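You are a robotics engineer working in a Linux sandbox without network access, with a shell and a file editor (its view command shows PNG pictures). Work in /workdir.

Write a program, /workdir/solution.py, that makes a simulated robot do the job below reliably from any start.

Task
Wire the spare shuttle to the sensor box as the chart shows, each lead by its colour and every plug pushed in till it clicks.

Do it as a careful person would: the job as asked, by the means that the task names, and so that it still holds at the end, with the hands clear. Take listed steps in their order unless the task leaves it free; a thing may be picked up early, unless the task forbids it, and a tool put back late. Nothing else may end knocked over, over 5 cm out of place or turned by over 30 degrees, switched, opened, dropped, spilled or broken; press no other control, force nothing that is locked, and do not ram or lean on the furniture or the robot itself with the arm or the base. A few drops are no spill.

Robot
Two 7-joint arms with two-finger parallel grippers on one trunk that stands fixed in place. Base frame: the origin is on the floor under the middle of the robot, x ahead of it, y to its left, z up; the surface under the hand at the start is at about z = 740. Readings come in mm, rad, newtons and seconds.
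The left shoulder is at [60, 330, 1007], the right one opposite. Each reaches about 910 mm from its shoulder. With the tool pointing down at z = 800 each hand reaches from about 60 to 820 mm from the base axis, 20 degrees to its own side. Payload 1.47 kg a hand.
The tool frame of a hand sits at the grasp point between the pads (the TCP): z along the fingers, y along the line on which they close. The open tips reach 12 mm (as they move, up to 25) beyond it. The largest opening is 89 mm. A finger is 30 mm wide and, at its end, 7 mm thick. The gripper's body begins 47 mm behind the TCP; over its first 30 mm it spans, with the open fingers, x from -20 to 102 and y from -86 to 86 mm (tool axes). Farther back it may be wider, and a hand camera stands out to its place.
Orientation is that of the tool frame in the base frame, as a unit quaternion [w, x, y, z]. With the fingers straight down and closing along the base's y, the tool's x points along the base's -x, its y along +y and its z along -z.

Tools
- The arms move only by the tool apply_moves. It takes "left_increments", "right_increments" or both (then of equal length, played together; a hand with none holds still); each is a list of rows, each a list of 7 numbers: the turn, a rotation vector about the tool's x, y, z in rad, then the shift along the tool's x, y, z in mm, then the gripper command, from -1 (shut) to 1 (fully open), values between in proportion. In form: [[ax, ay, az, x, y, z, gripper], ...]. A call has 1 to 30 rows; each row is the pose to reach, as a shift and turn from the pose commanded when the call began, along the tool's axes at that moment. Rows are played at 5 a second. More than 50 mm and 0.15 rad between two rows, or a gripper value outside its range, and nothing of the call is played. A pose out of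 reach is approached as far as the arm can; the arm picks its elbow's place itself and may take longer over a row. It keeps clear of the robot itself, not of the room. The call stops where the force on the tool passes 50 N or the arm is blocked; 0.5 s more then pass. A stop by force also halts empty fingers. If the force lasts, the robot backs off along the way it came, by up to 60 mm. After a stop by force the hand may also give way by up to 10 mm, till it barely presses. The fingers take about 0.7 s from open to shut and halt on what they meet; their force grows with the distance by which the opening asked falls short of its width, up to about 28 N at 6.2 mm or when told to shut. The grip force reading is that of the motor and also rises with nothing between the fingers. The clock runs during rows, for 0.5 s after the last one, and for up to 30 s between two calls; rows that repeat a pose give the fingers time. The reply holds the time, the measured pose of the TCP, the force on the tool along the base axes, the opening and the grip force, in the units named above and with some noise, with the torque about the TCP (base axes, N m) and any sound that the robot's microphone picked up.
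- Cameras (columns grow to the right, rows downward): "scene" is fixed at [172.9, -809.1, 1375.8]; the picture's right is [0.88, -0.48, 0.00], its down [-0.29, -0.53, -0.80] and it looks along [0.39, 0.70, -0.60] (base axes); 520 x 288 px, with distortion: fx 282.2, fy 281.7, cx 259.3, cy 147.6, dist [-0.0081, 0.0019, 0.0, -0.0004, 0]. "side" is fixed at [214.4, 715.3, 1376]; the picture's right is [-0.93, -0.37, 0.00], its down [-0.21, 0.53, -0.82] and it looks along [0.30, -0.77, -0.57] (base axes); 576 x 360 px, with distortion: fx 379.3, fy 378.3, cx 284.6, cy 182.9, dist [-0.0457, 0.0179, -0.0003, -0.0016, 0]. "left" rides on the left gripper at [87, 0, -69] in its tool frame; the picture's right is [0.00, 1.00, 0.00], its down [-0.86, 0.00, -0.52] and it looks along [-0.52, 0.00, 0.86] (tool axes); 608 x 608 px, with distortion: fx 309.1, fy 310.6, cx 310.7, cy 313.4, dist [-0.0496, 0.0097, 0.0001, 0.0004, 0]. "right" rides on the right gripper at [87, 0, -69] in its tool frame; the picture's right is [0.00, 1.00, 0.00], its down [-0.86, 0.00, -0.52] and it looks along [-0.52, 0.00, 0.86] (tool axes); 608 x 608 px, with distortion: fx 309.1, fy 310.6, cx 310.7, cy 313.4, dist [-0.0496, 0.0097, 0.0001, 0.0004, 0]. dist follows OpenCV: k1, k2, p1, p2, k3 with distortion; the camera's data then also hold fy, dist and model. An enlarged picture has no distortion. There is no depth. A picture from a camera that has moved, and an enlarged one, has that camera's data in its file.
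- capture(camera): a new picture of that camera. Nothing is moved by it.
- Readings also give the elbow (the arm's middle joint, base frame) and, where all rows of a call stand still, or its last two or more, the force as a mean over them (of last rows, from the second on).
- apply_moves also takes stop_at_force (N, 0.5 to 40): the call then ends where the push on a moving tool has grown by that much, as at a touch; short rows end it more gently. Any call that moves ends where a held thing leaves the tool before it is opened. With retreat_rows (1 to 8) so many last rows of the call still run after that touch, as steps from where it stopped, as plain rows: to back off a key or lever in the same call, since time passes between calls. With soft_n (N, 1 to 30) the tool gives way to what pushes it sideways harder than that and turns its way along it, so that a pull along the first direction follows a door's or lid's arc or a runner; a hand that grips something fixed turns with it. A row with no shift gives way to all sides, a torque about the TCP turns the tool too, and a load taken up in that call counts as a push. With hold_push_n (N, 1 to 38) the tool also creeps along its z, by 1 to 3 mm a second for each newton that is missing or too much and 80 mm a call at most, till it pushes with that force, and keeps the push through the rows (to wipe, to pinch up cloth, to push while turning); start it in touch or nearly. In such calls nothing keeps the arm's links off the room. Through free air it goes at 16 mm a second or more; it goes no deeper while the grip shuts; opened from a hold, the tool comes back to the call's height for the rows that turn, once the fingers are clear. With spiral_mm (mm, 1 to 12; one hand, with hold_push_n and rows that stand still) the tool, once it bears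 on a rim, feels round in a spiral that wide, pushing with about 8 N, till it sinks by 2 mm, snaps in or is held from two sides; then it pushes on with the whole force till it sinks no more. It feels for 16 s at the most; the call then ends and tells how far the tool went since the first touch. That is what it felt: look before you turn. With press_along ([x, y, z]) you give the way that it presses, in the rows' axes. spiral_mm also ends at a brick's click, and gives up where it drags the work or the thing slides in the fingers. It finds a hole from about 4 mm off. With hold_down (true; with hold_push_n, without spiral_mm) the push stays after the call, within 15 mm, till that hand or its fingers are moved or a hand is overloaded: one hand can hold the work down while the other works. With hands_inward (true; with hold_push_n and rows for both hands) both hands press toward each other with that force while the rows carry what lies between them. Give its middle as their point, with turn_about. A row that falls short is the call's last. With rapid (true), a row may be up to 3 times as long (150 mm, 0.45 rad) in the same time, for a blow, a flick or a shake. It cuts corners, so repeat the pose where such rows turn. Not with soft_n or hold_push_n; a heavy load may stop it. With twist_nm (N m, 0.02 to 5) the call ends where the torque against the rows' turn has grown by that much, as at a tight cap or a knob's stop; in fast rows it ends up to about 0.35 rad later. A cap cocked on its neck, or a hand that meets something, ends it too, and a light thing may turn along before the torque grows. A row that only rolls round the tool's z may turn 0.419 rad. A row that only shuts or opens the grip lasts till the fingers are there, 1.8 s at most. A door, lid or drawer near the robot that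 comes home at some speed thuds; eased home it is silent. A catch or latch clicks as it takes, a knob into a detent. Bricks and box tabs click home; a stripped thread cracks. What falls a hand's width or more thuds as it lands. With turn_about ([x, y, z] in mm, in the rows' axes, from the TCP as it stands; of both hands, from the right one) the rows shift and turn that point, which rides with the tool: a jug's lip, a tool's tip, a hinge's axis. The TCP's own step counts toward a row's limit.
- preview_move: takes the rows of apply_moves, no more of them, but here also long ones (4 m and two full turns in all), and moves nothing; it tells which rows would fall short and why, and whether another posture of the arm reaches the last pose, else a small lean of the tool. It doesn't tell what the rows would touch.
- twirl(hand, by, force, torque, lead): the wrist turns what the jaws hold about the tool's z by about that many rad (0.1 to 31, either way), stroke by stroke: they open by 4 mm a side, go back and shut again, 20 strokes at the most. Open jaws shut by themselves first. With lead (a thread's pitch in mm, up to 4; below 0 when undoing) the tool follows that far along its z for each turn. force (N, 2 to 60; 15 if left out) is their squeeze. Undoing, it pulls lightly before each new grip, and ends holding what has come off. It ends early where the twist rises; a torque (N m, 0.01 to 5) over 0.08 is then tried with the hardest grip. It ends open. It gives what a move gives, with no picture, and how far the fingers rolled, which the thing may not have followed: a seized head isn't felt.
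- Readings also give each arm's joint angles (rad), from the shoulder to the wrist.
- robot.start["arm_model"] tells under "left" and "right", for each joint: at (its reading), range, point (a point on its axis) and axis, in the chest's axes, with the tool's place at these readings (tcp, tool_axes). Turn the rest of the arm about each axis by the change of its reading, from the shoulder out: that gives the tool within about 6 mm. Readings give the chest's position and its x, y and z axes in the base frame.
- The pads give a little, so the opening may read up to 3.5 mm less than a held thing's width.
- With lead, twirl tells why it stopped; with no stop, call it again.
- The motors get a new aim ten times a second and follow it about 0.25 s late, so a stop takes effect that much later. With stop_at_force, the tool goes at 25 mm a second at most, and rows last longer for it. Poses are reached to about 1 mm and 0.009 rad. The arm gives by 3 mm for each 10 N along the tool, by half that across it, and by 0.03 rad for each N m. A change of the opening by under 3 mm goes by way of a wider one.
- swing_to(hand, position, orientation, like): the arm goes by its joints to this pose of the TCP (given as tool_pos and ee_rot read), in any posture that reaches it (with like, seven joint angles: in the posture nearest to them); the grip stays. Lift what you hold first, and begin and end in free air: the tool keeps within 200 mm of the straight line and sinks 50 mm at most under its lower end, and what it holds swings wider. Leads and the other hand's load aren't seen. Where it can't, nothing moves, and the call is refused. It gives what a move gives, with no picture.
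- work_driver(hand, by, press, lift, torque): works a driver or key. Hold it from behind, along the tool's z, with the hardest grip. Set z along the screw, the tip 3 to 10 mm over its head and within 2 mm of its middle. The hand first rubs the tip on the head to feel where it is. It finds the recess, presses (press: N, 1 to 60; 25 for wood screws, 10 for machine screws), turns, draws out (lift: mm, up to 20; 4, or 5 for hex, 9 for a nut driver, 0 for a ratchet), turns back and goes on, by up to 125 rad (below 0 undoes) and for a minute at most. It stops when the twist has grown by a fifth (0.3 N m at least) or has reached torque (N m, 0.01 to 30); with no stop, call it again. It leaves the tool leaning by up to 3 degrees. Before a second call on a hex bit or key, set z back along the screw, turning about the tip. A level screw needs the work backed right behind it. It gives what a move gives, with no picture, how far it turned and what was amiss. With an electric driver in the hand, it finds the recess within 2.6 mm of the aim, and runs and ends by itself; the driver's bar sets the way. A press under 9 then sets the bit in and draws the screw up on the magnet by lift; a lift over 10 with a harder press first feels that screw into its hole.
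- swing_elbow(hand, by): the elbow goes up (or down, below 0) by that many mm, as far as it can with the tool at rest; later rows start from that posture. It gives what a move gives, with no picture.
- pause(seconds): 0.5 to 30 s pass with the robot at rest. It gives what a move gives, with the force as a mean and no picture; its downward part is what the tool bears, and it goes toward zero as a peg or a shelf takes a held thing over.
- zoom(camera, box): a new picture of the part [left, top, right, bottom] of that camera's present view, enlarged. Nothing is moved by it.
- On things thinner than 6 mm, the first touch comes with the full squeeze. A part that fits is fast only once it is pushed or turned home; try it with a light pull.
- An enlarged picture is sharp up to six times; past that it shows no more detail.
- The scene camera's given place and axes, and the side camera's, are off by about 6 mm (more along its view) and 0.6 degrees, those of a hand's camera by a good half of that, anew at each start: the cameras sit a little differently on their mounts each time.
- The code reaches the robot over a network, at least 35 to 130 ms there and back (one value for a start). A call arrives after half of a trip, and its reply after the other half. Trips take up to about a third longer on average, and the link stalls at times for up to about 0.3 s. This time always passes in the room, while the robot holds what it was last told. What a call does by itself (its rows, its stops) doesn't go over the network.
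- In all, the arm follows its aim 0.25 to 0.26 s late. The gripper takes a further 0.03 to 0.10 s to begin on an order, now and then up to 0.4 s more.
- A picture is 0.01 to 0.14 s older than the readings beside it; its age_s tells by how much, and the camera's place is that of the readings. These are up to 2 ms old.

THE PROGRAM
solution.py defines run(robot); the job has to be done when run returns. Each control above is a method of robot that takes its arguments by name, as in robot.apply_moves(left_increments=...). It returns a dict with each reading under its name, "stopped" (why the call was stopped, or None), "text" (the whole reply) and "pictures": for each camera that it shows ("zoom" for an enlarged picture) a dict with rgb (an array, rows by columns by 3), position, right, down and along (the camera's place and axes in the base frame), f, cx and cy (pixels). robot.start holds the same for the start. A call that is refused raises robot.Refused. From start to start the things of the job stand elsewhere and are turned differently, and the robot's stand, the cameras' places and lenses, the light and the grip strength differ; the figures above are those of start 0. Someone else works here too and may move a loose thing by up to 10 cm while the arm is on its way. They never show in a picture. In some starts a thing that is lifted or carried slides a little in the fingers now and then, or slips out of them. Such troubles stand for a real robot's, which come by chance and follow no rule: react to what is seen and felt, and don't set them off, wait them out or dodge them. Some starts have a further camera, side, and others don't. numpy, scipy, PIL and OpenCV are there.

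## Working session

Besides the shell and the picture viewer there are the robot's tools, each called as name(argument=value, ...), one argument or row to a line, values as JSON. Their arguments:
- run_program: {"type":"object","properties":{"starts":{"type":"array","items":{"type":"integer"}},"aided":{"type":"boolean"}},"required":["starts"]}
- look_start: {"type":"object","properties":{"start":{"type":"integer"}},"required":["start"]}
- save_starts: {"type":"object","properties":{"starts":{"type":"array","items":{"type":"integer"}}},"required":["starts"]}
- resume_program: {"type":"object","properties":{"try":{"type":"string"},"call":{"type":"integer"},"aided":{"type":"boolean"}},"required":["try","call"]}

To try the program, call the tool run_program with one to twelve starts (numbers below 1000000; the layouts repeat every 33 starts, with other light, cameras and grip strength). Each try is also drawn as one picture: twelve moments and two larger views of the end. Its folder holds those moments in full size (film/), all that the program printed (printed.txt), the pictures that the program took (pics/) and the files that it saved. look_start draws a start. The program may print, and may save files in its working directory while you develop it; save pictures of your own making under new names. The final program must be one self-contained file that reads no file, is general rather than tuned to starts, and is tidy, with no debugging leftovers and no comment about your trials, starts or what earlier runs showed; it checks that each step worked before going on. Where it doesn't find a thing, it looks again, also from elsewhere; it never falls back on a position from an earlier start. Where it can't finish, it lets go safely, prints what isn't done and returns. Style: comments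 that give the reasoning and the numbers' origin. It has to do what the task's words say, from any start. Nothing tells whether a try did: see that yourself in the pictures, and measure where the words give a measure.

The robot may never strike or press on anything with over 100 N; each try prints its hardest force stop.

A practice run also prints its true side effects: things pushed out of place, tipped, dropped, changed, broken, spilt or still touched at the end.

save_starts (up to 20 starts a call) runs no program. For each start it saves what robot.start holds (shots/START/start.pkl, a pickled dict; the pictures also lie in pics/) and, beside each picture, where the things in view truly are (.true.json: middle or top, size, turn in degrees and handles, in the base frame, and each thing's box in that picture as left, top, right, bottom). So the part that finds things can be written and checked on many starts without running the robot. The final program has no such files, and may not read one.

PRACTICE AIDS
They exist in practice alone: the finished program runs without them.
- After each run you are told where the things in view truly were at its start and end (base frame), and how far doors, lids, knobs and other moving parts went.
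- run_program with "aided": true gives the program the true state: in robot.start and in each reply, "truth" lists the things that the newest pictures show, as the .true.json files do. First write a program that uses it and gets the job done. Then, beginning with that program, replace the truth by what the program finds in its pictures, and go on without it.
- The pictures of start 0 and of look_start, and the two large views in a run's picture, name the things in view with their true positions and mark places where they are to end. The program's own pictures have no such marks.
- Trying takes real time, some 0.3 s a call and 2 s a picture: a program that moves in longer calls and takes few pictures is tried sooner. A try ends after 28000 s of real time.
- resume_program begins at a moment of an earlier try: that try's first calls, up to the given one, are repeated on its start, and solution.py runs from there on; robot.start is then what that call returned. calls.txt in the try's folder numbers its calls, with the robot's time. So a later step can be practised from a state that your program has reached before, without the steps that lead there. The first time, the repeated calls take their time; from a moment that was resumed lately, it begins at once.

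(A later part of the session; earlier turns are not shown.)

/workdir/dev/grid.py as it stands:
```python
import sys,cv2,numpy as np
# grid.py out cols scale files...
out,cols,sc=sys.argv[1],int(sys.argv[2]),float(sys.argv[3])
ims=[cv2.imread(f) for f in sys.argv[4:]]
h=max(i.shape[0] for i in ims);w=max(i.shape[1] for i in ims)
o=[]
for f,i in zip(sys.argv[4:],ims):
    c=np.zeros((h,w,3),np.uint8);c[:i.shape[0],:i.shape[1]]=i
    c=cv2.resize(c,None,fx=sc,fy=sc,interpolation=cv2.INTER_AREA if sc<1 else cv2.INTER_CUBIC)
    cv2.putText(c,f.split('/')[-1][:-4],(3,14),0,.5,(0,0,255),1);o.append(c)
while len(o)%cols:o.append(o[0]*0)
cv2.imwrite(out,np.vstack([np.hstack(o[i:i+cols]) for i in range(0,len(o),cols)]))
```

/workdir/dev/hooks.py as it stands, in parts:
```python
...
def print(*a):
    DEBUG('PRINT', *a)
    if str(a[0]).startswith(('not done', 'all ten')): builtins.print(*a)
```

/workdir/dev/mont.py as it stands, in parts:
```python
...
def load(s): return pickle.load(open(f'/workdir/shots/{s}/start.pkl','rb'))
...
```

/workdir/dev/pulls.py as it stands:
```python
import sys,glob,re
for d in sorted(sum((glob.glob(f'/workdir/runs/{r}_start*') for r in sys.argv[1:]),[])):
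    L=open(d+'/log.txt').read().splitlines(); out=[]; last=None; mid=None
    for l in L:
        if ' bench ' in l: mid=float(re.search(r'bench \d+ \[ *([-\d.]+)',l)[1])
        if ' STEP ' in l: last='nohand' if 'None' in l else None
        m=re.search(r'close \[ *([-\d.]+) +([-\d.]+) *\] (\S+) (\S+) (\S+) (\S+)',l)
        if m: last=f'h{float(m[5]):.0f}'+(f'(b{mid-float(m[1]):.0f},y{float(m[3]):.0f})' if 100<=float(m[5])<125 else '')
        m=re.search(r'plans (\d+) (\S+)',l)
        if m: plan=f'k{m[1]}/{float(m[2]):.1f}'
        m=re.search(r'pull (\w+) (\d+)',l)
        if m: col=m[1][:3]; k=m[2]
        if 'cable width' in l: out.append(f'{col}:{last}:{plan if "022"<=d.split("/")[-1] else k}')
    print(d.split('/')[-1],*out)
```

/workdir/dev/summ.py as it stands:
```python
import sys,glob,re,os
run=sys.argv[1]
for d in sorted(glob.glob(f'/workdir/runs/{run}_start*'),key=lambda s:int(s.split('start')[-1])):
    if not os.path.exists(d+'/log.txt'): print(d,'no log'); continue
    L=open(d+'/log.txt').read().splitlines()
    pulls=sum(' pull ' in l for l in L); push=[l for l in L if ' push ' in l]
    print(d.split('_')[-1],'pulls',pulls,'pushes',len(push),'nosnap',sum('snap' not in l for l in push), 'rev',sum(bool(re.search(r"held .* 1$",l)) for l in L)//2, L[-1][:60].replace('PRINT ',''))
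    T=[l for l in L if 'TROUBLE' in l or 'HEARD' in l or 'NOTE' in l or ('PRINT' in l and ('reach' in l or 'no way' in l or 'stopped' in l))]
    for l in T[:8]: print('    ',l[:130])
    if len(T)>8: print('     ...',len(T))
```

run_program(
  starts=[26,27,28,29,30,31,32,19,22,0,1,2],
)

```text
start 26: the program ran to its end; ended at 1089 s after 669 calls; force stops 0; side effects: none; picture: runs/023_start26/film.png
truly, at the start (base frame, mm): yellow lead middle [411.0, 178.0, 743.0]; yellow plug middle [553.0, 223.0, 747.0], turned -105.0 degrees; yellow plug middle [540.0, 93.0, 747.0], turned -96.0 degrees; blue lead middle [288.0, 350.0, 743.0]; blue plug middle [399.0, 424.0, 747.0], turned -91.0 degrees; blue plug middle [448.0, 300.0, 747.0], turned -88.0 degrees; orange lead middle [397.0, -11.0, 743.0]; orange plug middle [549.0, -7.0, 747.0], turned -113.0 degrees; orange plug middle [498.0, -124.0, 747.0], turned -113.0 degrees; black lead middle [360.0, 335.0, 743.0]; black plug middle [513.0, 328.0, 747.0], turned -113.0 degrees; black plug middle [451.0, 210.0, 748.0], turned -123.0 degrees; green lead middle [418.0, -375.0, 743.0]; green plug middle [516.0, -259.0, 747.0], turned -65.0 degrees; green plug middle [570.0, -375.0, 747.0], turned -65.0 degrees
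truly, at the end (base frame, mm): yellow lead middle [446.0, 12.0, 758.0]; yellow plug middle [569.0, 150.0, 780.0], turned -90.0 degrees; yellow plug middle [569.0, -125.0, 780.0], turned -90.0 degrees; blue lead middle [444.0, 238.0, 759.0]; blue plug middle [569.0, 370.0, 780.0], turned -90.0 degrees; blue plug middle [569.0, 110.0, 780.0], turned -90.0 degrees; orange lead middle [447.0, -69.0, 757.0]; orange plug middle [569.0, 70.0, 780.0], turned -90.0 degrees; orange plug middle [569.0, -205.0, 780.0], turned -90.0 degrees; black lead middle [442.0, 156.0, 757.0]; black plug middle [569.0, 270.0, 780.0], turned -90.0 degrees; black plug middle [569.0, 30.0, 780.0], turned -90.0 degrees; green lead middle [493.0, -178.0, 754.0]; green plug middle [569.0, -10.0, 780.0], turned -90.0 degrees; green plug middle [622.0, -371.0, 748.0], turned -137.0 degrees
not done: no plug in END SENSOR

start 27: the program ran to its end; ended at 936 s after 538 calls; force stops 0; side effects: none; picture: runs/023_start27/film.png
truly, at the start (base frame, mm): yellow lead middle [462.0, -125.0, 743.0]; yellow plug middle [613.0, -108.0, 747.0], turned -108.0 degrees; yellow plug middle [572.0, -229.0, 747.0], turned -108.0 degrees; blue lead middle [479.0, 94.0, 743.0]; blue plug middle [556.0, 223.0, 747.0], turned -58.0 degrees; blue plug middle [635.0, 111.0, 747.0], turned -60.0 degrees; orange lead middle [510.0, -179.0, 744.0]; orange plug middle [655.0, -184.0, 747.0], turned -112.0 degrees; orange plug middle [608.0, -303.0, 747.0], turned -112.0 degrees; black lead middle [489.0, 106.0, 746.0]; black plug middle [633.0, 164.0, 747.0], turned -88.0 degrees; black plug middle [621.0, 33.0, 747.0], turned -93.0 degrees; green lead middle [353.0, -355.0, 739.0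]; green plug middle [460.0, -247.0, 747.0], turned -70.0 degrees; green plug middle [504.0, -366.0, 747.0], turned -70.0 degrees
truly, at the end (base frame, mm): yellow lead middle [547.0, -134.0, 757.0]; yellow plug middle [669.0, 0.0, 780.0], turned -90.0 degrees; yellow plug middle [670.0, -275.0, 780.0], turned -90.0 degrees; blue lead middle [544.0, 88.0, 758.0]; blue plug middle [669.0, 220.0, 780.0], turned -90.0 degrees; blue plug middle [669.0, -40.0, 780.0], turned -90.0 degrees; orange lead middle [548.0, -206.0, 758.0]; orange plug middle [670.0, -80.0, 780.0], turned -90.0 degrees; orange plug middle [670.0, -355.0, 780.0], turned -90.0 degrees; black lead middle [541.0, -2.0, 760.0]; black plug middle [669.0, 120.0, 780.0], turned -90.0 degrees; black plug middle [670.0, -120.0, 780.0], turned -90.0 degrees; green lead middle [546.0, -297.0, 758.0]; green plug middle [670.0, -160.0, 780.0], turned -90.0 degrees; green plug middle [670.0, -435.0, 780.0], turned -90.0 degrees
all ten plugs are in

start 28: the program ran to its end; ended at 1058 s after 615 calls; force stops 0; side effects: none; picture: runs/023_start28/film.png
truly, at the start (base frame, mm): yellow lead middle [403.0, 77.0, 744.0]; yellow plug middle [546.0, 128.0, 747.0], turned -93.0 degrees; yellow plug middle [535.0, 0.0, 747.0], turned -97.0 degrees; blue lead middle [446.0, 434.0, 743.0]; blue plug middle [572.0, 519.0, 747.0], turned -81.0 degrees; blue plug middle [593.0, 393.0, 747.0], turned -81.0 degrees; orange lead middle [424.0, 39.0, 743.0]; orange plug middle [580.0, 74.0, 747.0], turned -100.0 degrees; orange plug middle [537.0, -50.0, 747.0], turned -99.0 degrees; black lead middle [369.0, 309.0, 743.0]; black plug middle [521.0, 317.0, 747.0], turned -112.0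 degrees; black plug middle [473.0, 198.0, 747.0], turned -112.0 degrees; green lead middle [351.0, -317.0, 743.0]; green plug middle [463.0, -214.0, 747.0], turned -72.0 degrees; green plug middle [502.0, -335.0, 747.0], turned -72.0 degrees
truly, at the end (base frame, mm): yellow lead middle [497.0, 10.0, 757.0]; yellow plug middle [619.0, 150.0, 780.0], turned -90.0 degrees; yellow plug middle [619.0, -125.0, 780.0], turned -90.0 degrees; blue lead middle [494.0, 239.0, 759.0]; blue plug middle [619.0, 370.0, 780.0], turned -90.0 degrees; blue plug middle [619.0, 110.0, 780.0], turned -90.0 degrees; orange lead middle [497.0, -67.0, 758.0]; orange plug middle [619.0, 70.0, 780.0], turned -90.0 degrees; orange plug middle [619.0, -205.0, 780.0], turned -90.0 degrees; black lead middle [491.0, 147.0, 759.0]; black plug middle [619.0, 270.0, 780.0], turned -90.0 degrees; black plug middle [619.0, 30.0, 780.0], turned -90.0 degrees; green lead middle [496.0, -145.0, 758.0]; green plug middle [619.0, -10.0, 780.0], turned -90.0 degrees; green plug middle [619.0, -285.0, 780.0], turned -90.0 degrees
all ten plugs are in

start 29: the program ran to its end; ended at 680 s after 388 calls; force stops 0; side effects: none; picture: runs/023_start29/film.png
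truly, at the start (base frame, mm): yellow lead middle [301.0, -37.0, 744.0]; yellow plug middle [394.0, 85.0, 748.0], turned -60.0 degrees; yellow plug middle [453.0, -29.0, 747.0], turned -63.0 degrees; blue lead middle [287.0, 432.0, 743.0]; blue plug middle [438.0, 426.0, 747.0], turned -117.0 degrees; blue plug middle [381.0, 312.0, 747.0], turned -117.0 degrees; orange lead middle [279.0, -132.0, 743.0]; orange plug middle [418.0, -73.0, 748.0], turned -93.0 degrees; orange plug middle [414.0, -202.0, 747.0], turned -92.0 degrees; black lead middle [343.0, 119.0, 743.0]; black plug middle [480.0, 185.0, 747.0], turned -89.0 degrees; black plug middle [483.0, 57.0, 747.0], turned -89.0 degrees; green lead middle [273.0, -363.0, 743.0]; green plug middle [409.0, -294.0, 747.0], turned -88.0 degrees; green plug middle [414.0, -422.0, 747.0], turned -88.0 degrees
truly, at the end (base frame, mm): yellow lead middle [396.0, -40.0, 759.0]; yellow plug middle [519.0, 100.0, 780.0], turned -89.0 degrees; yellow plug middle [520.0, -175.0, 780.0], turned -90.0 degrees; blue lead middle [394.0, 189.0, 759.0]; blue plug middle [519.0, 320.0, 780.0], turned -90.0 degrees; blue plug middle [519.0, 60.0, 780.0], turned -90.0 degrees; orange lead middle [398.0, -129.0, 759.0]; orange plug middle [519.0, 20.0, 780.0], turned -89.0 degrees; orange plug middle [520.0, -255.0, 780.0], turned -90.0 degrees; black lead middle [392.0, 98.0, 756.0]; black plug middle [519.0, 220.0, 780.0], turned -90.0 degrees; black plug middle [519.0, -20.0, 780.0], turned -90.0 degrees; green lead middle [405.0, -170.0, 761.0]; green plug middle [520.0, -60.0, 780.0], turned -90.0 degrees; green plug middle [520.0, -335.0, 780.0], turned -90.0 degrees
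all ten plugs are in

start 30: the program ran to its end; ended at 1316 s after 847 calls; force stops 0; side effects: none; picture: runs/023_start30/film.png
truly, at the start (base frame, mm): yellow lead middle [381.0, -78.0, 744.0]; yellow plug middle [519.0, -26.0, 747.0], turned -100.0 degrees; yellow plug middle [516.0, -156.0, 747.0], turned -94.0 degrees; blue lead middle [299.0, 341.0, 743.0]; blue plug middle [448.0, 313.0, 747.0], turned -126.0 degrees; blue plug middle [374.0, 209.0, 747.0], turned -126.0 degrees; orange lead middle [303.0, -75.0, 745.0]; orange plug middle [452.0, -109.0, 748.0], turned -123.0 degrees; orange plug middle [373.0, -207.0, 747.0], turned -129.0 degrees; black lead middle [395.0, -21.0, 743.0]; black plug middle [526.0, 56.0, 747.0], turned -85.0 degrees; black plug middle [539.0, -71.0, 747.0], turned -84.0 degrees; green lead middle [340.0, -325.0, 743.0]; green plug middle [480.0, -267.0, 747.0], turned -92.0 degrees; green plug middle [475.0, -395.0, 747.0], turned -92.0 degrees
truly, at the end (base frame, mm): yellow lead middle [447.0, -137.0, 757.0]; yellow plug middle [569.0, 0.0, 780.0], turned -90.0 degrees; yellow plug middle [570.0, -275.0, 780.0], turned -90.0 degrees; blue lead middle [443.0, 89.0, 760.0]; blue plug middle [569.0, 220.0, 780.0], turned -90.0 degrees; blue plug middle [569.0, -40.0, 780.0], turned -90.0 degrees; orange lead middle [446.0, -218.0, 758.0]; orange plug middle [570.0, -80.0, 780.0], turned -90.0 degrees; orange plug middle [570.0, -355.0, 780.0], turned -90.0 degrees; black lead middle [404.0, 50.0, 750.0]; black plug middle [569.0, 120.0, 780.0], turned -90.0 degrees; black plug middle [493.0, -89.0, 748.0], turned -112.0 degrees; green lead middle [446.0, -297.0, 759.0]; green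 plug middle [570.0, -160.0, 780.0], turned -90.0 degrees; green plug middle [570.0, -435.0, 780.0], turned -90.0 degrees
not done: no plug in 4

start 31: the program ran to its end; ended at 729 s after 436 calls; force stops 0; side effects: none; picture: runs/023_start31/film.png
truly, at the start (base frame, mm): yellow lead middle [439.0, 24.0, 745.0]; yellow plug middle [595.0, 81.0, 747.0], turned -112.0 degrees; yellow plug middle [547.0, -38.0, 747.0], turned -112.0 degrees; blue lead middle [412.0, 238.0, 745.0]; blue plug middle [530.0, 330.0, 747.0], turned -74.0 degrees; blue plug middle [564.0, 206.0, 747.0], turned -84.0 degrees; orange lead middle [328.0, -108.0, 742.0]; orange plug middle [415.0, 19.0, 748.0], turned -59.0 degrees; orange plug middle [478.0, -93.0, 747.0], turned -60.0 degrees; black lead middle [428.0, 135.0, 743.0]; black plug middle [578.0, 149.0, 747.0], turned -110.0 degrees; black plug middle [539.0, 29.0, 747.0], turned -108.0 degrees; green lead middle [338.0, -290.0, 743.0]; green plug middle [413.0, -158.0, 747.0], turned -55.0 degrees; green plug middle [487.0, -263.0, 747.0], turned -55.0 degrees
truly, at the end (base frame, mm): yellow lead middle [501.0, -57.0, 758.0]; yellow plug middle [619.0, 100.0, 780.0], turned -90.0 degrees; yellow plug middle [620.0, -175.0, 780.0], turned -90.0 degrees; blue lead middle [494.0, 189.0, 759.0]; blue plug middle [619.0, 320.0, 780.0], turned -90.0 degrees; blue plug middle [619.0, 60.0, 780.0], turned -90.0 degrees; orange lead middle [496.0, -116.0, 758.0]; orange plug middle [619.0, 20.0, 779.0], turned -89.0 degrees; orange plug middle [620.0, -255.0, 780.0], turned -90.0 degrees; black lead middle [491.0, 107.0, 758.0]; black plug middle [619.0, 220.0, 780.0], turned -90.0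 degrees; black plug middle [619.0, -20.0, 780.0], turned -90.0 degrees; green lead middle [496.0, -197.0, 760.0]; green plug middle [619.0, -60.0, 780.0], turned -89.0 degrees; green plug middle [620.0, -335.0, 780.0], turned -90.0 degrees
all ten plugs are in

start 32: the program ran to its end; ended at 763 s after 461 calls; force stops 0; side effects: none; picture: runs/023_start32/film.png
truly, at the start (base frame, mm): yellow lead middle [390.0, -46.0, 743.0]; yellow plug middle [538.0, -11.0, 747.0], turned -103.0 degrees; yellow plug middle [511.0, -136.0, 747.0], turned -103.0 degrees; blue lead middle [343.0, 429.0, 743.0]; blue plug middle [495.0, 423.0, 747.0], turned -117.0 degrees; blue plug middle [438.0, 309.0, 747.0], turned -117.0 degrees; orange lead middle [313.0, -132.0, 744.0]; orange plug middle [460.0, -85.0, 747.0], turned -96.0 degrees; orange plug middle [440.0, -210.0, 747.0], turned -99.0 degrees; black lead middle [299.0, 66.0, 744.0]; black plug middle [420.0, 152.0, 747.0], turned -81.0 degrees; black plug middle [451.0, 22.0, 748.0], turned -84.0 degrees; green lead middle [390.0, -283.0, 743.0]; green plug middle [541.0, -275.0, 747.0], turned -112.0 degrees; green plug middle [494.0, -394.0, 747.0], turned -112.0 degrees; wiring chart middle [780.0, 107.0, 899.0], turned -91.0 degrees
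truly, at the end (base frame, mm): yellow lead middle [447.0, -35.0, 757.0]; yellow plug middle [569.0, 100.0, 780.0], turned -90.0 degrees; yellow plug middle [569.0, -175.0, 780.0], turned -90.0 degrees; blue lead middle [444.0, 188.0, 759.0]; blue plug middle [569.0, 320.0, 780.0], turned -90.0 degrees; blue plug middle [569.0, 60.0, 780.0], turned -90.0 degrees; orange lead middle [446.0, -120.0, 759.0]; orange plug middle [569.0, 20.0, 780.0], turned -90.0 degrees; orange plug middle [569.0, -255.0, 780.0], turned -90.0 degrees; black lead middle [441.0, 101.0, 757.0]; black plug middle [569.0, 220.0, 780.0], turned -90.0 degrees; black plug middle [569.0, -20.0, 780.0], turned -90.0 degrees; green lead middle [446.0, -195.0, 759.0]; green plug middle [569.0, -60.0, 780.0], turned -90.0 degrees; green plug middle [569.0, -335.0, 780.0], turned -90.0 degrees
all ten plugs are in

start 19: the program ran to its end; ended at 1099 s after 674 calls; force stops 0; side effects: none; picture: runs/023_start19/film.png
truly, at the start (base frame, mm): yellow lead middle [425.0, 35.0, 744.0]; yellow plug middle [570.0, 81.0, 747.0], turned -97.0 degrees; yellow plug middle [554.0, -47.0, 747.0], turned -97.0 degrees; blue lead middle [378.0, 165.0, 743.0]; blue plug middle [452.0, 297.0, 747.0], turned -57.0 degrees; blue plug middle [528.0, 194.0, 747.0], turned -58.0 degrees; orange lead middle [443.0, -116.0, 743.0]; orange plug middle [594.0, -99.0, 747.0], turned -108.0 degrees; orange plug middle [554.0, -220.0, 747.0], turned -108.0 degrees; black lead middle [439.0, 184.0, 744.0]; black plug middle [576.0, 251.0, 747.0], turned -89.0 degrees; black plug middle [578.0, 124.0, 747.0], turned -86.0 degrees; green lead middle [338.0, -291.0, 742.0]; green plug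 middle [483.0, -244.0, 747.0], turned -96.0 degrees; green plug middle [469.0, -370.0, 747.0], turned -96.0 degrees
truly, at the end (base frame, mm): yellow lead middle [510.0, -11.0, 758.0]; yellow plug middle [619.0, 100.0, 780.0], turned -90.0 degrees; yellow plug middle [620.0, -175.0, 780.0], turned -90.0 degrees; blue lead middle [500.0, 188.0, 757.0]; blue plug middle [619.0, 320.0, 780.0], turned -89.0 degrees; blue plug middle [619.0, 60.0, 780.0], turned -90.0 degrees; orange lead middle [552.0, -108.0, 766.0]; orange plug middle [619.0, 20.0, 780.0], turned -91.0 degrees; orange plug middle [620.0, -255.0, 780.0], turned -90.0 degrees; black lead middle [497.0, 93.0, 757.0]; black plug middle [619.0, 220.0, 779.0], turned -90.0 degrees; black plug middle [619.0, -20.0, 780.0], turned -90.0 degrees; green lead middle [496.0, -195.0, 759.0]; green plug middle [620.0, -60.0, 780.0], turned -90.0 degrees; green plug middle [620.0, -335.0, 780.0], turned -90.0 degrees
all ten plugs are in

start 22: the program ran to its end; ended at 694 s after 409 calls; force stops 0; side effects: none; picture: runs/023_start22/film.png
truly, at the start (base frame, mm): yellow lead middle [460.0, 114.0, 744.0]; yellow plug middle [597.0, 170.0, 747.0], turned -95.0 degrees; yellow plug middle [598.0, 42.0, 748.0], turned -90.0 degrees; blue lead middle [423.0, 434.0, 743.0]; blue plug middle [575.0, 448.0, 747.0], turned -109.0 degrees; blue plug middle [532.0, 327.0, 747.0], turned -109.0 degrees; orange lead middle [478.0, -9.0, 744.0]; orange plug middle [629.0, -7.0, 747.0], turned -115.0 degrees; orange plug middle [577.0, -125.0, 747.0], turned -114.0 degrees; black lead middle [405.0, 213.0, 744.0]; black plug middle [556.0, 260.0, 747.0], turned -96.0 degrees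; black plug middle [527.0, 130.0, 747.0], turned -96.0 degrees; green lead middle [469.0, -243.0, 743.0]; green plug middle [620.0, -261.0, 747.0], turned -122.0 degrees; green plug middle [553.0, -370.0, 747.0], turned -122.0 degrees
truly, at the end (base frame, mm): yellow lead middle [547.0, -32.0, 756.0]; yellow plug middle [669.0, 100.0, 780.0], turned -90.0 degrees; yellow plug middle [669.0, -175.0, 780.0], turned -90.0 degrees; blue lead middle [544.0, 188.0, 759.0]; blue plug middle [669.0, 320.0, 780.0], turned -90.0 degrees; blue plug middle [669.0, 60.0, 780.0], turned -90.0 degrees; orange lead middle [547.0, -121.0, 759.0]; orange plug middle [669.0, 20.0, 780.0], turned -90.0 degrees; orange plug middle [669.0, -255.0, 780.0], turned -90.0 degrees; black lead middle [541.0, 99.0, 758.0]; black plug middle [669.0, 220.0, 780.0], turned -90.0 degrees; black plug middle [669.0, -20.0, 780.0], turned -90.0 degrees; green lead middle [546.0, -199.0, 758.0]; green plug middle [669.0, -60.0, 780.0], turned -90.0 degrees; green plug middle [669.0, -335.0, 780.0], turned -90.0 degrees
all ten plugs are in

start 0: the program ran to its end; ended at 667 s after 379 calls; force stops 0; side effects: none; picture: runs/023_start0/film.png
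truly, at the start (base frame, mm): yellow lead middle [442.0, -60.0, 743.0]; yellow plug middle [586.0, -12.0, 747.0], turned -97.0 degrees; yellow plug middle [571.0, -139.0, 747.0], turned -97.0 degrees; blue lead middle [457.0, 321.0, 743.0]; blue plug middle [601.0, 369.0, 747.0], turned -96.0 degrees; blue plug middle [587.0, 242.0, 747.0], turned -96.0 degrees; orange lead middle [430.0, -321.0, 743.0]; orange plug middle [500.0, -186.0, 747.0], turned -53.0 degrees; orange plug middle [578.0, -288.0, 747.0], turned -53.0 degrees; black lead middle [348.0, -1.0, 740.0]; black plug middle [480.0, 69.0, 747.0], turned -90.0 degrees; black plug middle [490.0, -58.0, 747.0], turned -87.0 degrees; green lead middle [370.0, -481.0, 741.0]; green plug middle [460.0, -357.0, 748.0], turned -61.0 degrees; green plug middle [521.0, -470.0, 747.0], turned -61.0 degrees
truly, at the end (base frame, mm): yellow lead middle [546.0, -135.0, 759.0]; yellow plug middle [669.0, 0.0, 780.0], turned -90.0 degrees; yellow plug middle [670.0, -275.0, 780.0], turned -90.0 degrees; blue lead middle [544.0, 89.0, 759.0]; blue plug middle [669.0, 220.0, 780.0], turned -90.0 degrees; blue plug middle [669.0, -40.0, 780.0], turned -90.0 degrees; orange lead middle [546.0, -217.0, 759.0]; orange plug middle [670.0, -80.0, 780.0], turned -90.0 degrees; orange plug middle [670.0, -355.0, 780.0], turned -90.0 degrees; black lead middle [541.0, -3.0, 758.0]; black plug middle [669.0, 120.0, 780.0], turned -90.0 degrees; black plug middle [670.0, -120.0, 780.0], turned -90.0 degrees; green lead middle [546.0, -299.0, 758.0]; green plug middle [669.0, -160.0, 780.0], turned -90.0 degrees; green plug middle [670.0, -435.0, 780.0], turned -90.0 degrees
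all ten plugs are in

start 1: the program ran to its end; ended at 767 s after 436 calls; force stops 0; side effects: none; picture: runs/023_start1/film.png
truly, at the start (base frame, mm): yellow lead middle [458.0, 103.0, 743.0]; yellow plug middle [608.0, 126.0, 747.0], turned -106.0 degrees; yellow plug middle [572.0, 3.0, 747.0], turned -106.0 degrees; blue lead middle [491.0, 417.0, 743.0]; blue plug middle [631.0, 477.0, 747.0], turned -92.0 degrees; blue plug middle [627.0, 349.0, 747.0], turned -92.0 degrees; orange lead middle [491.0, 50.0, 744.0]; orange plug middle [643.0, 39.0, 747.0], turned -119.0 degrees; orange plug middle [580.0, -72.0, 747.0], turned -119.0 degrees; black lead middle [407.0, 280.0, 743.0]; black plug middle [556.0, 310.0, 747.0], turned -104.0 degrees; black plug middle [526.0, 186.0, 747.0], turned -104.0 degrees; green lead middle [387.0, -331.0, 743.0]; green plug middle [484.0, -215.0, 747.0], turned -65.0 degrees; green plug middle [539.0, -330.0, 747.0], turned -65.0 degrees
truly, at the end (base frame, mm): yellow lead middle [547.0, 11.0, 758.0]; yellow plug middle [669.0, 150.0, 780.0], turned -90.0 degrees; yellow plug middle [669.0, -125.0, 780.0], turned -90.0 degrees; blue lead middle [544.0, 238.0, 759.0]; blue plug middle [669.0, 370.0, 780.0], turned -90.0 degrees; blue plug middle [669.0, 110.0, 780.0], turned -90.0 degrees; orange lead middle [547.0, -70.0, 757.0]; orange plug middle [669.0, 70.0, 780.0], turned -90.0 degrees; orange plug middle [669.0, -205.0, 780.0], turned -90.0 degrees; black lead middle [541.0, 148.0, 758.0]; black plug middle [669.0, 270.0, 780.0], turned -90.0 degrees; black plug middle [669.0, 30.0, 780.0], turned -90.0 degrees; green lead middle [546.0, -148.0, 759.0]; green plug middle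 [669.0, -10.0, 780.0], turned -90.0 degrees; green plug middle [669.0, -285.0, 780.0], turned -90.0 degrees
all ten plugs are in

start 2: the program ran to its end; ended at 714 s after 431 calls; force stops 0; side effects: none; picture: runs/023_start2/film.png
truly, at the start (base frame, mm): yellow lead middle [469.0, 7.0, 744.0]; yellow plug middle [599.0, 84.0, 747.0], turned -84.0 degrees; yellow plug middle [613.0, -43.0, 747.0], turned -84.0 degrees; blue lead middle [356.0, 418.0, 740.0]; blue plug middle [502.0, 455.0, 747.0], turned -100.0 degrees; blue plug middle [480.0, 336.0, 747.0], turned -97.0 degrees; orange lead middle [452.0, -93.0, 743.0]; orange plug middle [556.0, 19.0, 747.0], turned -68.0 degrees; orange plug middle [604.0, -100.0, 747.0], turned -68.0 degrees; black lead middle [481.0, 249.0, 743.0]; black plug middle [599.0, 346.0, 747.0], turned -76.0 degrees; black plug middle [631.0, 222.0, 747.0], turned -76.0 degrees; green lead middle [449.0, -240.0, 743.0]; green plug middle [581.0, -164.0, 747.0], turned -85.0 degrees; green plug middle [593.0, -291.0, 747.0], turned -85.0 degrees; wiring chart middle [885.0, 87.0, 899.0], turned -83.0 degrees
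truly, at the end (base frame, mm): yellow lead middle [546.0, 61.0, 760.0]; yellow plug middle [669.0, 200.0, 780.0], turned -89.0 degrees; yellow plug middle [669.0, -75.0, 780.0], turned -90.0 degrees; blue lead middle [544.0, 291.0, 758.0]; blue plug middle [669.0, 420.0, 780.0], turned -90.0 degrees; blue plug middle [669.0, 160.0, 780.0], turned -90.0 degrees; orange lead middle [547.0, -12.0, 758.0]; orange plug middle [669.0, 120.0, 780.0], turned -90.0 degrees; orange plug middle [670.0, -155.0, 780.0], turned -90.0 degrees; black lead middle [542.0, 198.0, 756.0]; black plug middle [669.0, 320.0, 780.0], turned -90.0 degrees; black plug middle [669.0, 80.0, 780.0], turned -90.0 degrees; green lead middle [546.0, -98.0, 759.0]; green plug middle [669.0, 40.0, 780.0], turned -90.0 degrees; green plug middle [669.0, -235.0, 780.0], turned -90.0 degrees
all ten plugs are in
```

```bash
cd /workdir && cp solution.py dev/sol_023.py && python3 dev/summ.py 023 | cut -c1-110; python3 dev/pulls.py 023; grep -v ' held \| push \| descend \|harms' runs/023_start26/log.txt | cut -c1-150 | awk '{split($1,a,"["); if (a[2]+0>=400 && a[2]+0<=440) print}'
```

```text
start0 pulls 1 pushes 10 nosnap 0 rev 0 [379 t667] all ten plugs are in
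start1 pulls 3 pushes 10 nosnap 0 rev 0 [436 t767] all ten plugs are in
start2 pulls 3 pushes 10 nosnap 0 rev 0 [431 t714] all ten plugs are in
start19 pulls 9 pushes 10 nosnap 0 rev 0 [674 t1099] all ten plugs are in
     [447 t741] TROUBLE the orange plug is no longer where it was seen
     [460 t757] TROUBLE the orange plug is no longer where it was seen
start22 pulls 2 pushes 10 nosnap 0 rev 0 [409 t694] all ten plugs are in
start26 pulls 4 pushes 9 nosnap 0 rev 0 [669 t1088] not done: no plug in END SENSOR
     [432 t736] TROUBLE no loose plug can be got at
     [454 t766] TROUBLE no loose plug can be got at
     [476 t798] TROUBLE no loose plug can be got at
     [495 t827] TROUBLE no loose plug can be got at
     [514 t855] TROUBLE no loose plug can be got at
     [533 t884] TROUBLE no loose plug can be got at
     [552 t913] TROUBLE no loose plug can be got at
     [571 t940] TROUBLE no loose plug can be got at
     ... 13
start27 pulls 7 pushes 10 nosnap 0 rev 0 [538 t936] all ten plugs are in
start28 pulls 10 pushes 10 nosnap 0 rev 0 [615 t1058] all ten plugs are in
     [289 t481] TROUBLE the fingers are 0 mm apart, not on the orange cable
start29 pulls 1 pushes 10 nosnap 0 rev 0 [388 t680] all ten plugs are in
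start30 pulls 4 pushes 9 nosnap 0 rev 1 [847 t1316] not done: no plug in 4
     [243 t407] TROUBLE the black plug is no longer where it was seen
     [265 t438] TROUBLE the black plug is no longer where it was seen
     [476 t785] TROUBLE the black plug is no longer where it was seen
     [498 t818] TROUBLE the black plug is no longer where it was seen
     [598 t981] TROUBLE the black plug is no longer where it was seen
     [620 t1012] TROUBLE the black plug is no longer where it was seen
     [638 t1033] TROUBLE no loose plug can be got at
     [660 t1064] TROUBLE the black plug is no longer where it was seen
     ... 17
start31 pulls 3 pushes 10 nosnap 0 rev 0 [436 t729] all ten plugs are in
start32 pulls 4 pushes 10 nosnap 0 rev 0 [461 t764] all ten plugs are in
023_start0 blu:nohand:k13/1.0
023_start1 ora:h100(b30,y11):k4/0.3 yel:h22:k17/1.2 gre:h210:k23/1.2
023_start19 bla:h100(b41,y52):k4/0.4 bla:h102(b25,y20):k4/0.3 bla:h136:k5/0.4 ora:h100(b44,y-19):k42/4.0 bla:h211:k4/0.4 bla:h100(b44,y15):k7/0.5 bla:h103(b40,y19):k12/1.3 bla:h103(b40,y19):k18/2.4 bla:h157:k43/4.5
023_start2 yel:h683:k18/1.1 gre:nohand:k4/0.3 ora:h64:k8/0.5
023_start22 ora:h166:k21/2.2 bla:h47:k15/0.9
023_start26 yel:h100(b45,y40):k4/0.4 ora:h261:k15/0.8 blu:h25:k27/1.4
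023_start27 ora:h350:k5/0.4 ora:h300:k24/3.1 yel:h207:k20/1.1 blu:nohand:k4/0.3 bla:h406:k39/1.8 bla:h20:k22/1.7 bla:h10:k4/0.4
023_start28 yel:h53:k4/0.4 ora:h100(b35,y11):k4/0.3 ora:h184:k4/0.3 ora:h398:k7/0.6 ora:h530:k11/0.7 ora:h100(b50,y21):k44/3.0 ora:h232:k15/0.8 ora:h333:k15/0.8 ora:h415:k20/1.2 bla:h100(b57,y36):k4/0.4
023_start29 ora:h148:k7/0.5
023_start30 bla:h802:k10/2.6 gre:h270:k23/2.0 gre:h94:k17/1.4 gre:h47:k7/0.5
023_start31 gre:h18:k4/0.4 blu:h100(b60,y36):k4/0.4 bla:h328:k9/0.7
023_start32 gre:h100(b47,y-22):k4/0.3 bla:h94:k10/0.7 bla:h35:k4/0.3 ora:h66:k26/3.7
[403 t695] carry [-0.6  0.3  1. ] 14.7 False 
[421 t721] SCENE ['1', '2', '3', '4', '5', 'HOME SENSOR', 'PART SENSOR', 'VALVE BACK', 'VALVE OUT'] [('gre', 0.84)] 1
[421 t721] STEP green END SENSOR [ 621.2 -370.4] -45.5 0.84 ('right', -1, 0.7) 24 2
[426 t732] close [ 617.7 -366.3] -46.75 0.74 100.0 0.0
[426 t732] plans None 2
[426 t732] STEP green END SENSOR [ 621.2 -370.4] -45.5 0.84 ('right', -1, 0.7) 16 4
[429 t734] close [ 617.7 -366.2] -46.4 0.74 100.0 0.0
[429 t734] plans None 4
[429 t734] STEP green END SENSOR [ 621.2 -370.4] -45.5 0.84 ('right', -1, 0.7) 16 9
[432 t736] close [ 617.7 -366.1] -46.6 0.74 100.0 0.0
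[432 t736] plans None 9
[432 t736] PRINT no loose plug can be got at; looking again
[432 t736] TROUBLE no loose plug can be got at
```

```bash
cd /workdir && python3 dev/grid.py dev/g.png 2 0.9 runs/023_start30/map0[1-8].jpg runs/023_start30/map1[4-7].jpg runs/023_start26/map1[24].jpg; grep -v ' held \| push \| descend \|harms\|PRINT' runs/023_start30/log.txt | cut -c1-130 | awk '{split($1,a,"["); if ((a[2]+0>=140 && a[2]+0<=270) || (a[2]+0>=595 && a[2]+0<=640)) print}'
```

```text
[143 t235] SCENE ['3', 'PART SENSOR', 'VALVE BACK'] [('bla', 0.66)] 7
[143 t235] STEP yellow 1 [519.3 -24.2] -9.9 1.0 ('right', 0, 0.7) 24 2
[147 t241] close [518.3 -24.9] -10.38 1.0 0.0 0.0
[155 t257] carry [0.  0.5 0.4] 14.7 False 
[172 t284] SCENE ['1', '3', 'PART SENSOR', 'VALVE BACK'] [('bla', 0.73)] 6
[172 t284] STEP yellow HOME SENSOR [ 510.5 -153.8] -8.14 1.0 ('right', 0, 0.7) 24 2
[176 t290] close [ 509.5 -153.6] -8.31 1.0 0.0 0.0
[184 t310] carry [ 0.7  0.4 -0.7] 14.8 False 
[201 t337] SCENE ['1', '3', 'HOME SENSOR', 'PART SENSOR', 'VALVE BACK'] [('bla', 0.73)] 5
[201 t337] STEP black 4 [541.1 -68.5] -4.0 0.73 ('right', 0, 0.7) 24 2
[205 t344] close [539.9 -69.2] -4.75 1.0 952.96 160.78
[205 t344] plans None 2
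[205 t344] STEP black 4 [541.1 -68.5] -4.0 0.73 ('right', 0, 0.7) 16 4
[208 t347] close [540.  -69.1] -4.44 1.0 802.39 163.21
[208 t347] plans 10 2.58
[208 t347] pull black 10 [481.3 -63.7] -7.0 [426.6 -79.3] 5.4 right 0
[211 t351] cable [481.3 -63.9  -0.1] [0. 0. 0. 0. 0. 0.]
[217 t361] cable width 4.0
[218 t365] carry [0.2 0.1 0.3] 4.0 False 
[239 t398] SCENE ['1', '3', 'HOME SENSOR', 'PART SENSOR', 'VALVE BACK'] [] 5
[239 t398] STEP black 4 [ 232.6 -610.4] -94.1 0.95 ('right', 0, 0.0) 24 2
[243 t407] close [ 232.6 -610.4] -94.1 False 0.0 0.0
[243 t407] TROUBLE the black plug is no longer where it was seen
[261 t430] SCENE ['1', '3', 'HOME SENSOR', 'PART SENSOR', 'VALVE BACK'] [] 5
[261 t430] STEP black 4 [ 232.4 -611.1] -93.85 0.95 ('right', 0, 0.0) 24 2
[265 t438] close [ 232.4 -611.1] -93.85 False 0.0 0.0
[265 t438] TROUBLE the black plug is no longer where it was seen
[598 t981] close [ 232.3 -611.6] -94.67 False 0.0 0.0
[598 t981] TROUBLE the black plug is no longer where it was seen
[616 t1004] SCENE ['1', '2', '3', '5', 'END SENSOR', 'HOME SENSOR', 'PART SENSOR', 'VALVE BACK', 'VALVE OUT'] [] 1
[616 t1004] STEP black 4 [ 232.8 -610.5] -94.0 0.95 ('right', 0, 0.0) 24 2
[620 t1012] close [ 232.8 -610.5] -94.0 False 0.0 0.0
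[620 t1012] TROUBLE the black plug is no longer where it was seen
[638 t1033] SCENE ['1', '2', '3', '5', 'END SENSOR', 'HOME SENSOR', 'PART SENSOR', 'VALVE BACK', 'VALVE OUT'] [] 1
[638 t1033] plans None 2
[638 t1033] plans None 4
[638 t1033] plans None 9
[638 t1033] TROUBLE no loose plug can be got at
```

View /workdir/dev/g.png

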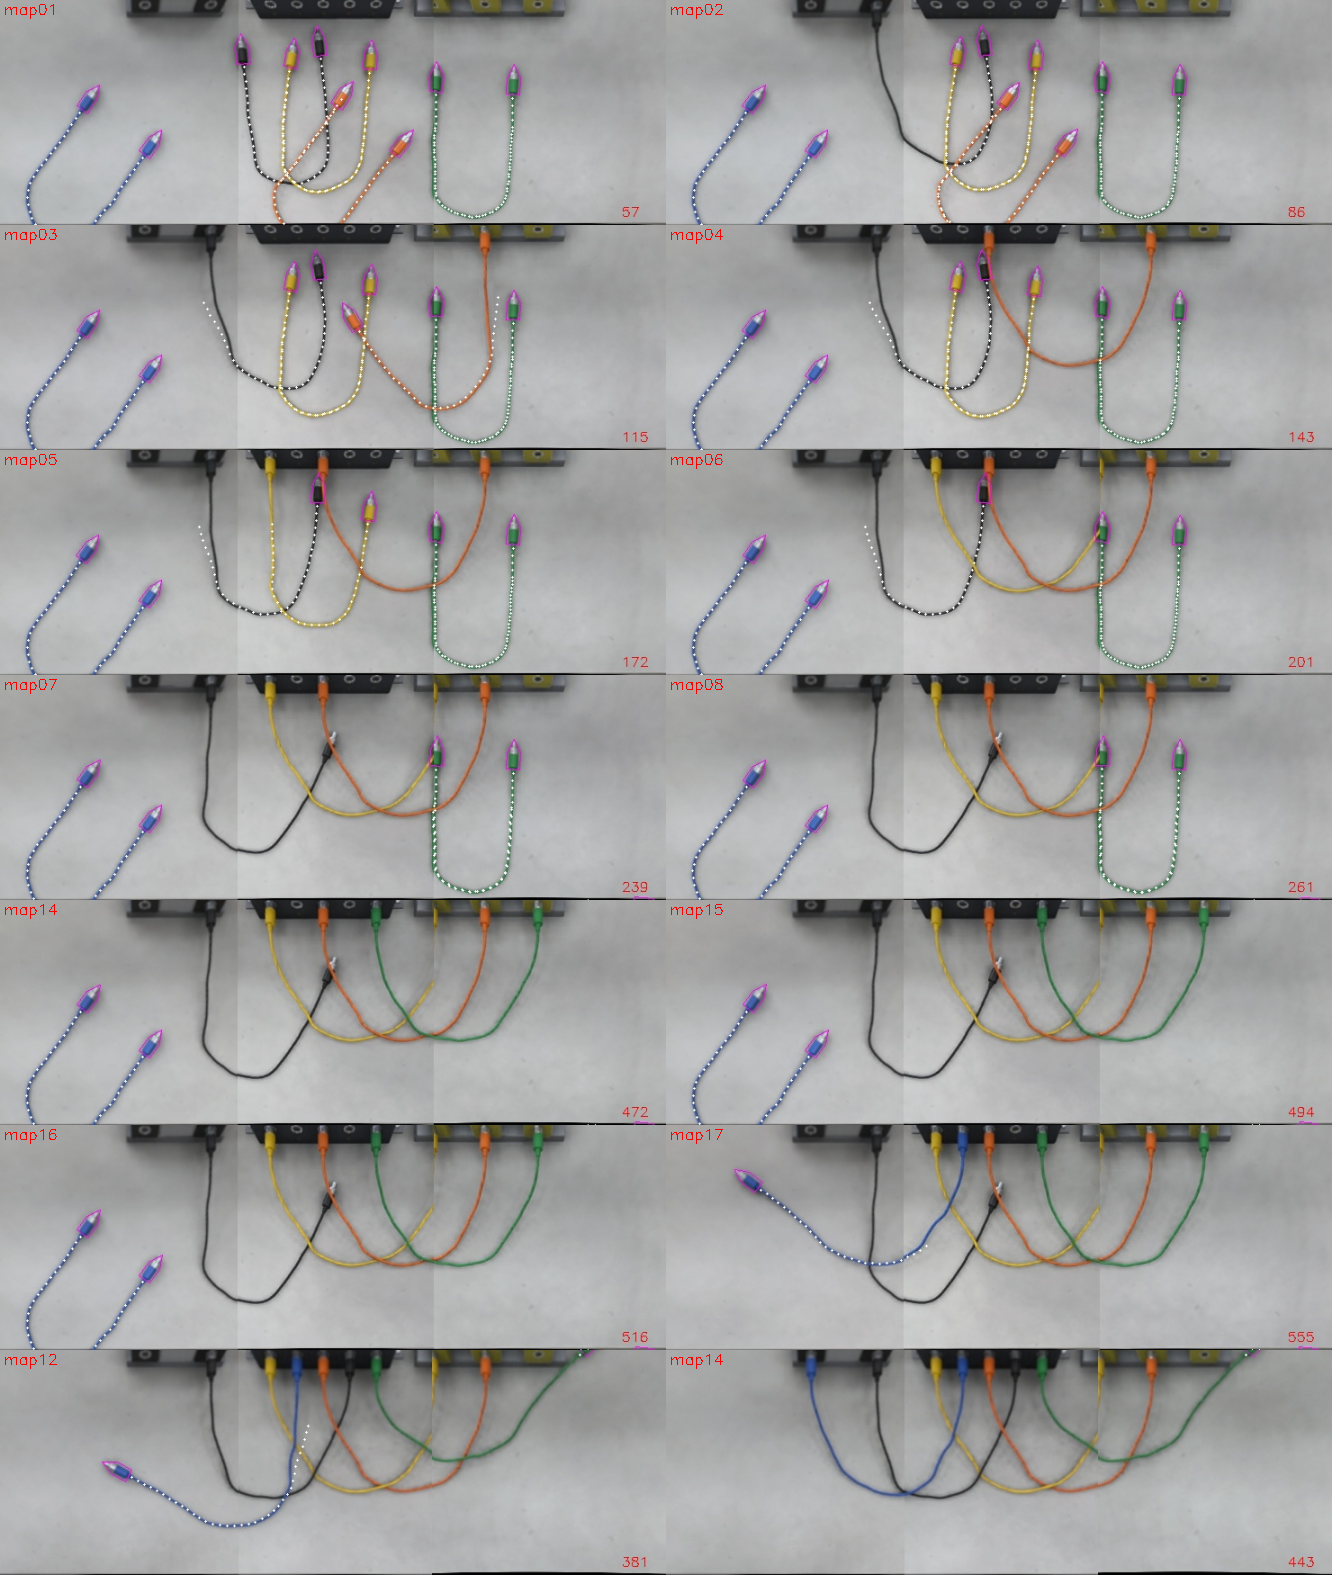

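```bash
cd /workdir && python3 dev/grid.py dev/g.png 2 0.9 runs/023_start28/map0[4-9].jpg runs/023_start28/map1[0-5].jpg; grep ' pull \| close \|SCENE' runs/023_start28/log.txt | cut -c1-110 | sed "s/SCENE.*/SCENE/" | awk '{split($1,a,"["); if ((a[2]+0>=140 && a[2]+0<=440)) print}'
```

```text
[142 t230] SCENE
[146 t238] close [534.  -48.9] -8.98 1.0 0.0 0.0
[172 t287] SCENE
[176 t292] close [599.7  90.6] 11.22 1.0 100.0 0.0
[176 t292] pull orange 4 [566.5  84. ] 11.23 [527.2  76.2] 11.23 left 0
[198 t330] SCENE
[202 t336] close [602.3 115.3] 25.5 1.0 184.06 0.0
[202 t336] pull orange 4 [571.7 100.7] 26.17 [535.5  83.7] 25.27 left 0
[224 t374] SCENE
[228 t379] close [595.4 121.7] 27.85 1.0 397.63 0.0
[228 t379] pull orange 7 [555.  100.7] 28.44 [516.1  59.9] 37.94 left 0
[250 t417] SCENE
[254 t424] close [591.9 128.7] 31.42 1.0 530.19 0.0
[254 t424] pull orange 11 [539.2  96.8] 32.04 [504.7  51.3] 41.63 left 0
[276 t460] SCENE
[280 t466] close [584.6 111.9] 21.32 1.0 100.0 0.0
[280 t466] pull orange 44 [421.8  13. ] 72.97 [ 400.5 -118.2] 51.16 left 0
[301 t502] SCENE
[305 t507] close [602.6 121.2] 31.19 1.0 231.73 0.0
[305 t507] pull orange 15 [535.1  81.8] 30.1 [487.7  53.9] 30.55 left 0
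[327 t543] SCENE
[331 t548] close [589.1 124.8] 27.35 1.0 333.12 0.0
[331 t548] pull orange 15 [521.   87.8] 30.65 [497.6  51.1] 38.85 left 0
[353 t586] SCENE
[357 t593] close [592.1 126.5] 30.37 1.0 414.51 0.0
[357 t593] pull orange 20 [508.9  75.6] 33.0 [478.1  25.2] 41.5 left 0
[379 t630] SCENE
[383 t635] close [553.8  91.9] 41.9 1.0 0.0 0.0
[408 t678] SCENE
[412 t685] close [ 458.4 -214.5] 18.09 1.0 0.0 0.0
[438 t736] SCENE
```

View /workdir/dev/g.png

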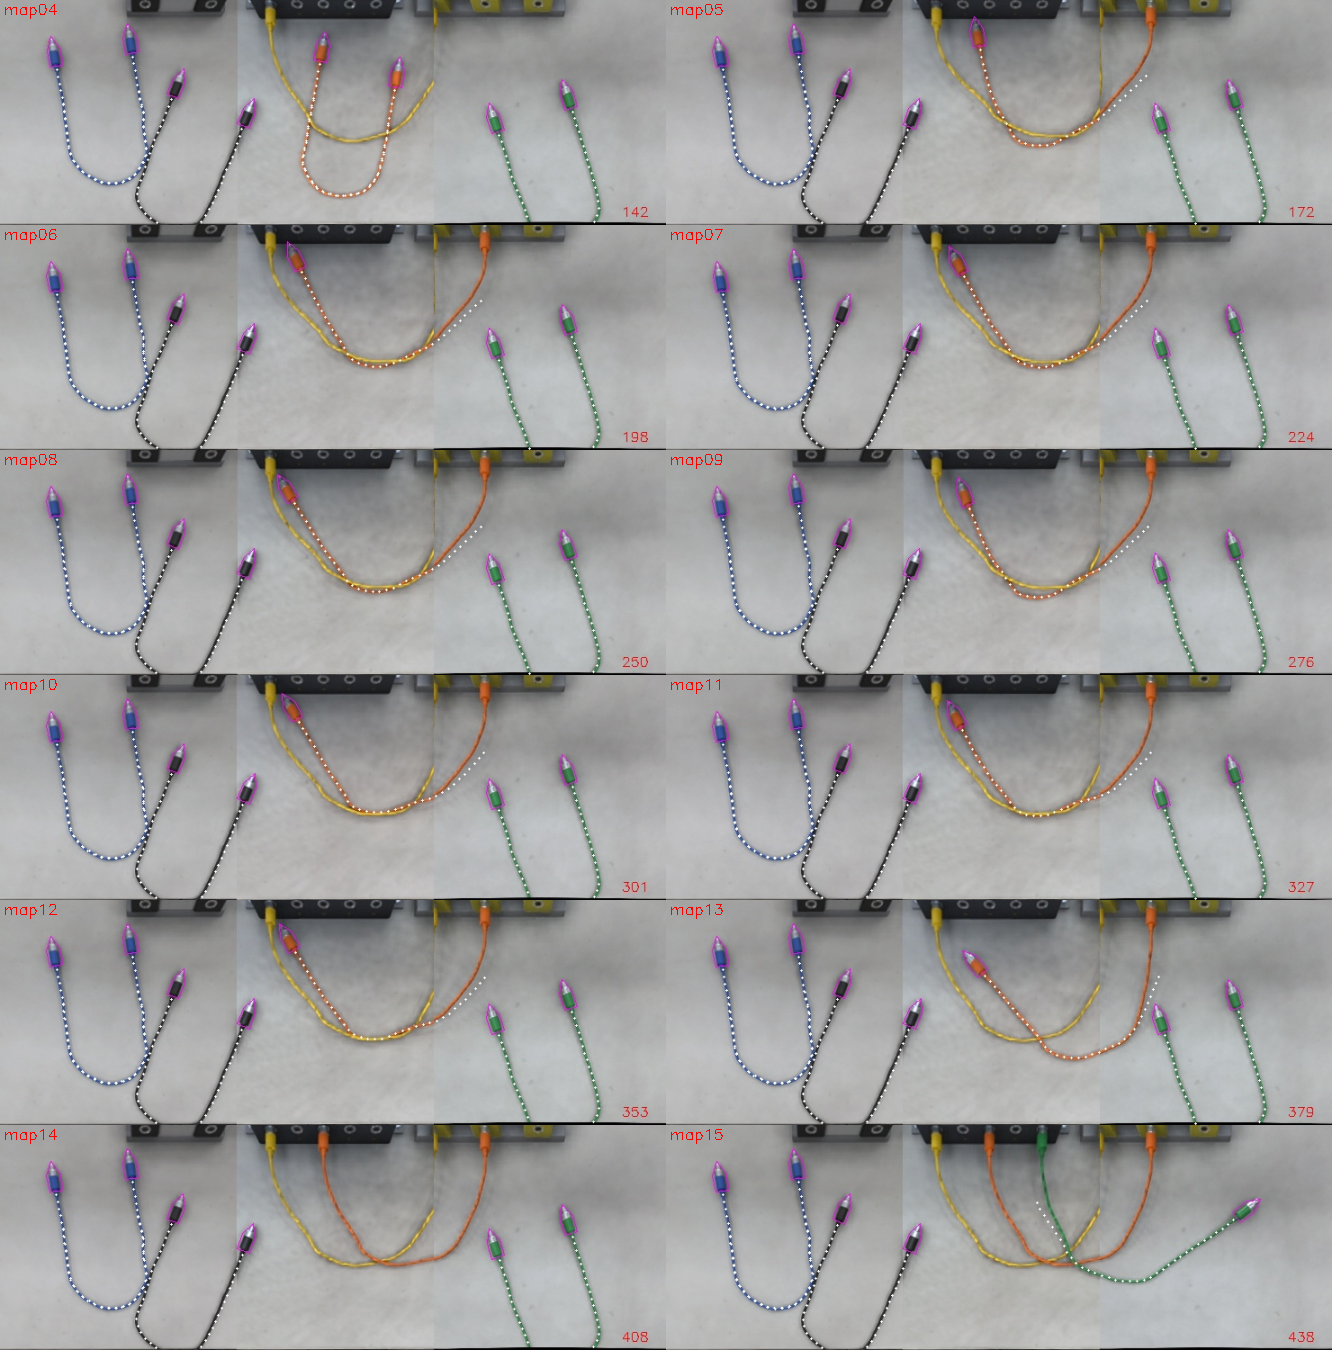

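```bash
cd /workdir && ls shots/0 shots/0/pics 2>/dev/null | head -30; python3 - <<'EOF'
import json,glob
f=sorted(glob.glob('/workdir/shots/0/**/*.true.json',recursive=True))
print(f)
d=json.load(open([x for x in f if 'scene' in x][0]))
for t in (d if isinstance(d,list) else d.get('things',d)):
    s=json.dumps(t)
    if 'plug' not in s and 'lead' not in s: print(s[:260])
EOF
cat dev/hand.py | head -30
```

```text
shots/0:
pics
start.pkl

shots/0/pics:
000_left.json
000_left.png
000_left.true.json
000_right.json
000_right.png
000_right.true.json
000_scene.json
000_scene.png
000_scene.true.json
000_side.json
000_side.png
000_side.true.json
['/workdir/shots/0/pics/000_left.true.json', '/workdir/shots/0/pics/000_right.true.json', '/workdir/shots/0/pics/000_scene.true.json', '/workdir/shots/0/pics/000_side.true.json']
def run(robot):
    L,R=Arm(robot,'left'),Arm(robot,'right')
    P=np.array([450,180,930.]); ims=[]
    ax=tool_axes(np.pi/2,1.0); V=viewpoint(P+[0,0,40],420,ax)
    q=min([R.kinematics.posture(V,ax,w) for w in(0,1)],key=lambda c:-c[1])
    R.swing(V,ax,q[0]); R.move(rest=2)
    for yaw,op in((0,22),(np.pi/2,22),(np.pi/2,15)):
        a=tool_axes(yaw); L.swing(P,a,L.kinematics.posture(P,a,0)[0]); L.move(opening=op,rest=3)
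        v=R.look(); u=v.project(P+[0,0,60]); v=R.look([u[0]-120,u[1]-120,u[0]+120,u[1]+120])
        G=L.place+np.arange(200,-40,-.4)[:,None,None]*UP+np.arange(-120,120,.4)[None,:,None]*heading(0)
        im=np.ascontiguousarray(v.sample(G))
        for z in range(-20,200,20): cv2.putText(im,str(z),(0,int((200-z)/.4)),0,.4,(255,0,0)); cv2.line(im,(0,int((200-z)/.4)),(600,int((200-z)/.4)),(255,0,0))
        for x in range(-100,120,20): cv2.putText(im,str(x),(int((x+120)/.4),10),0,.4,(255,0,0)); cv2.line(im,(int((x+120)/.4),0),(int((x+120)/.4),600),(255,0,0))
        ims.append(im)
    cv2.imwrite('hand.png',np.hstack(ims)[...,::-1])
```

View /workdir/runs/023_start28/film/06_353s.png

```text
The path /workdir/runs/023_start28/film/06_353s.png does not exist. Please provide a valid path.
```

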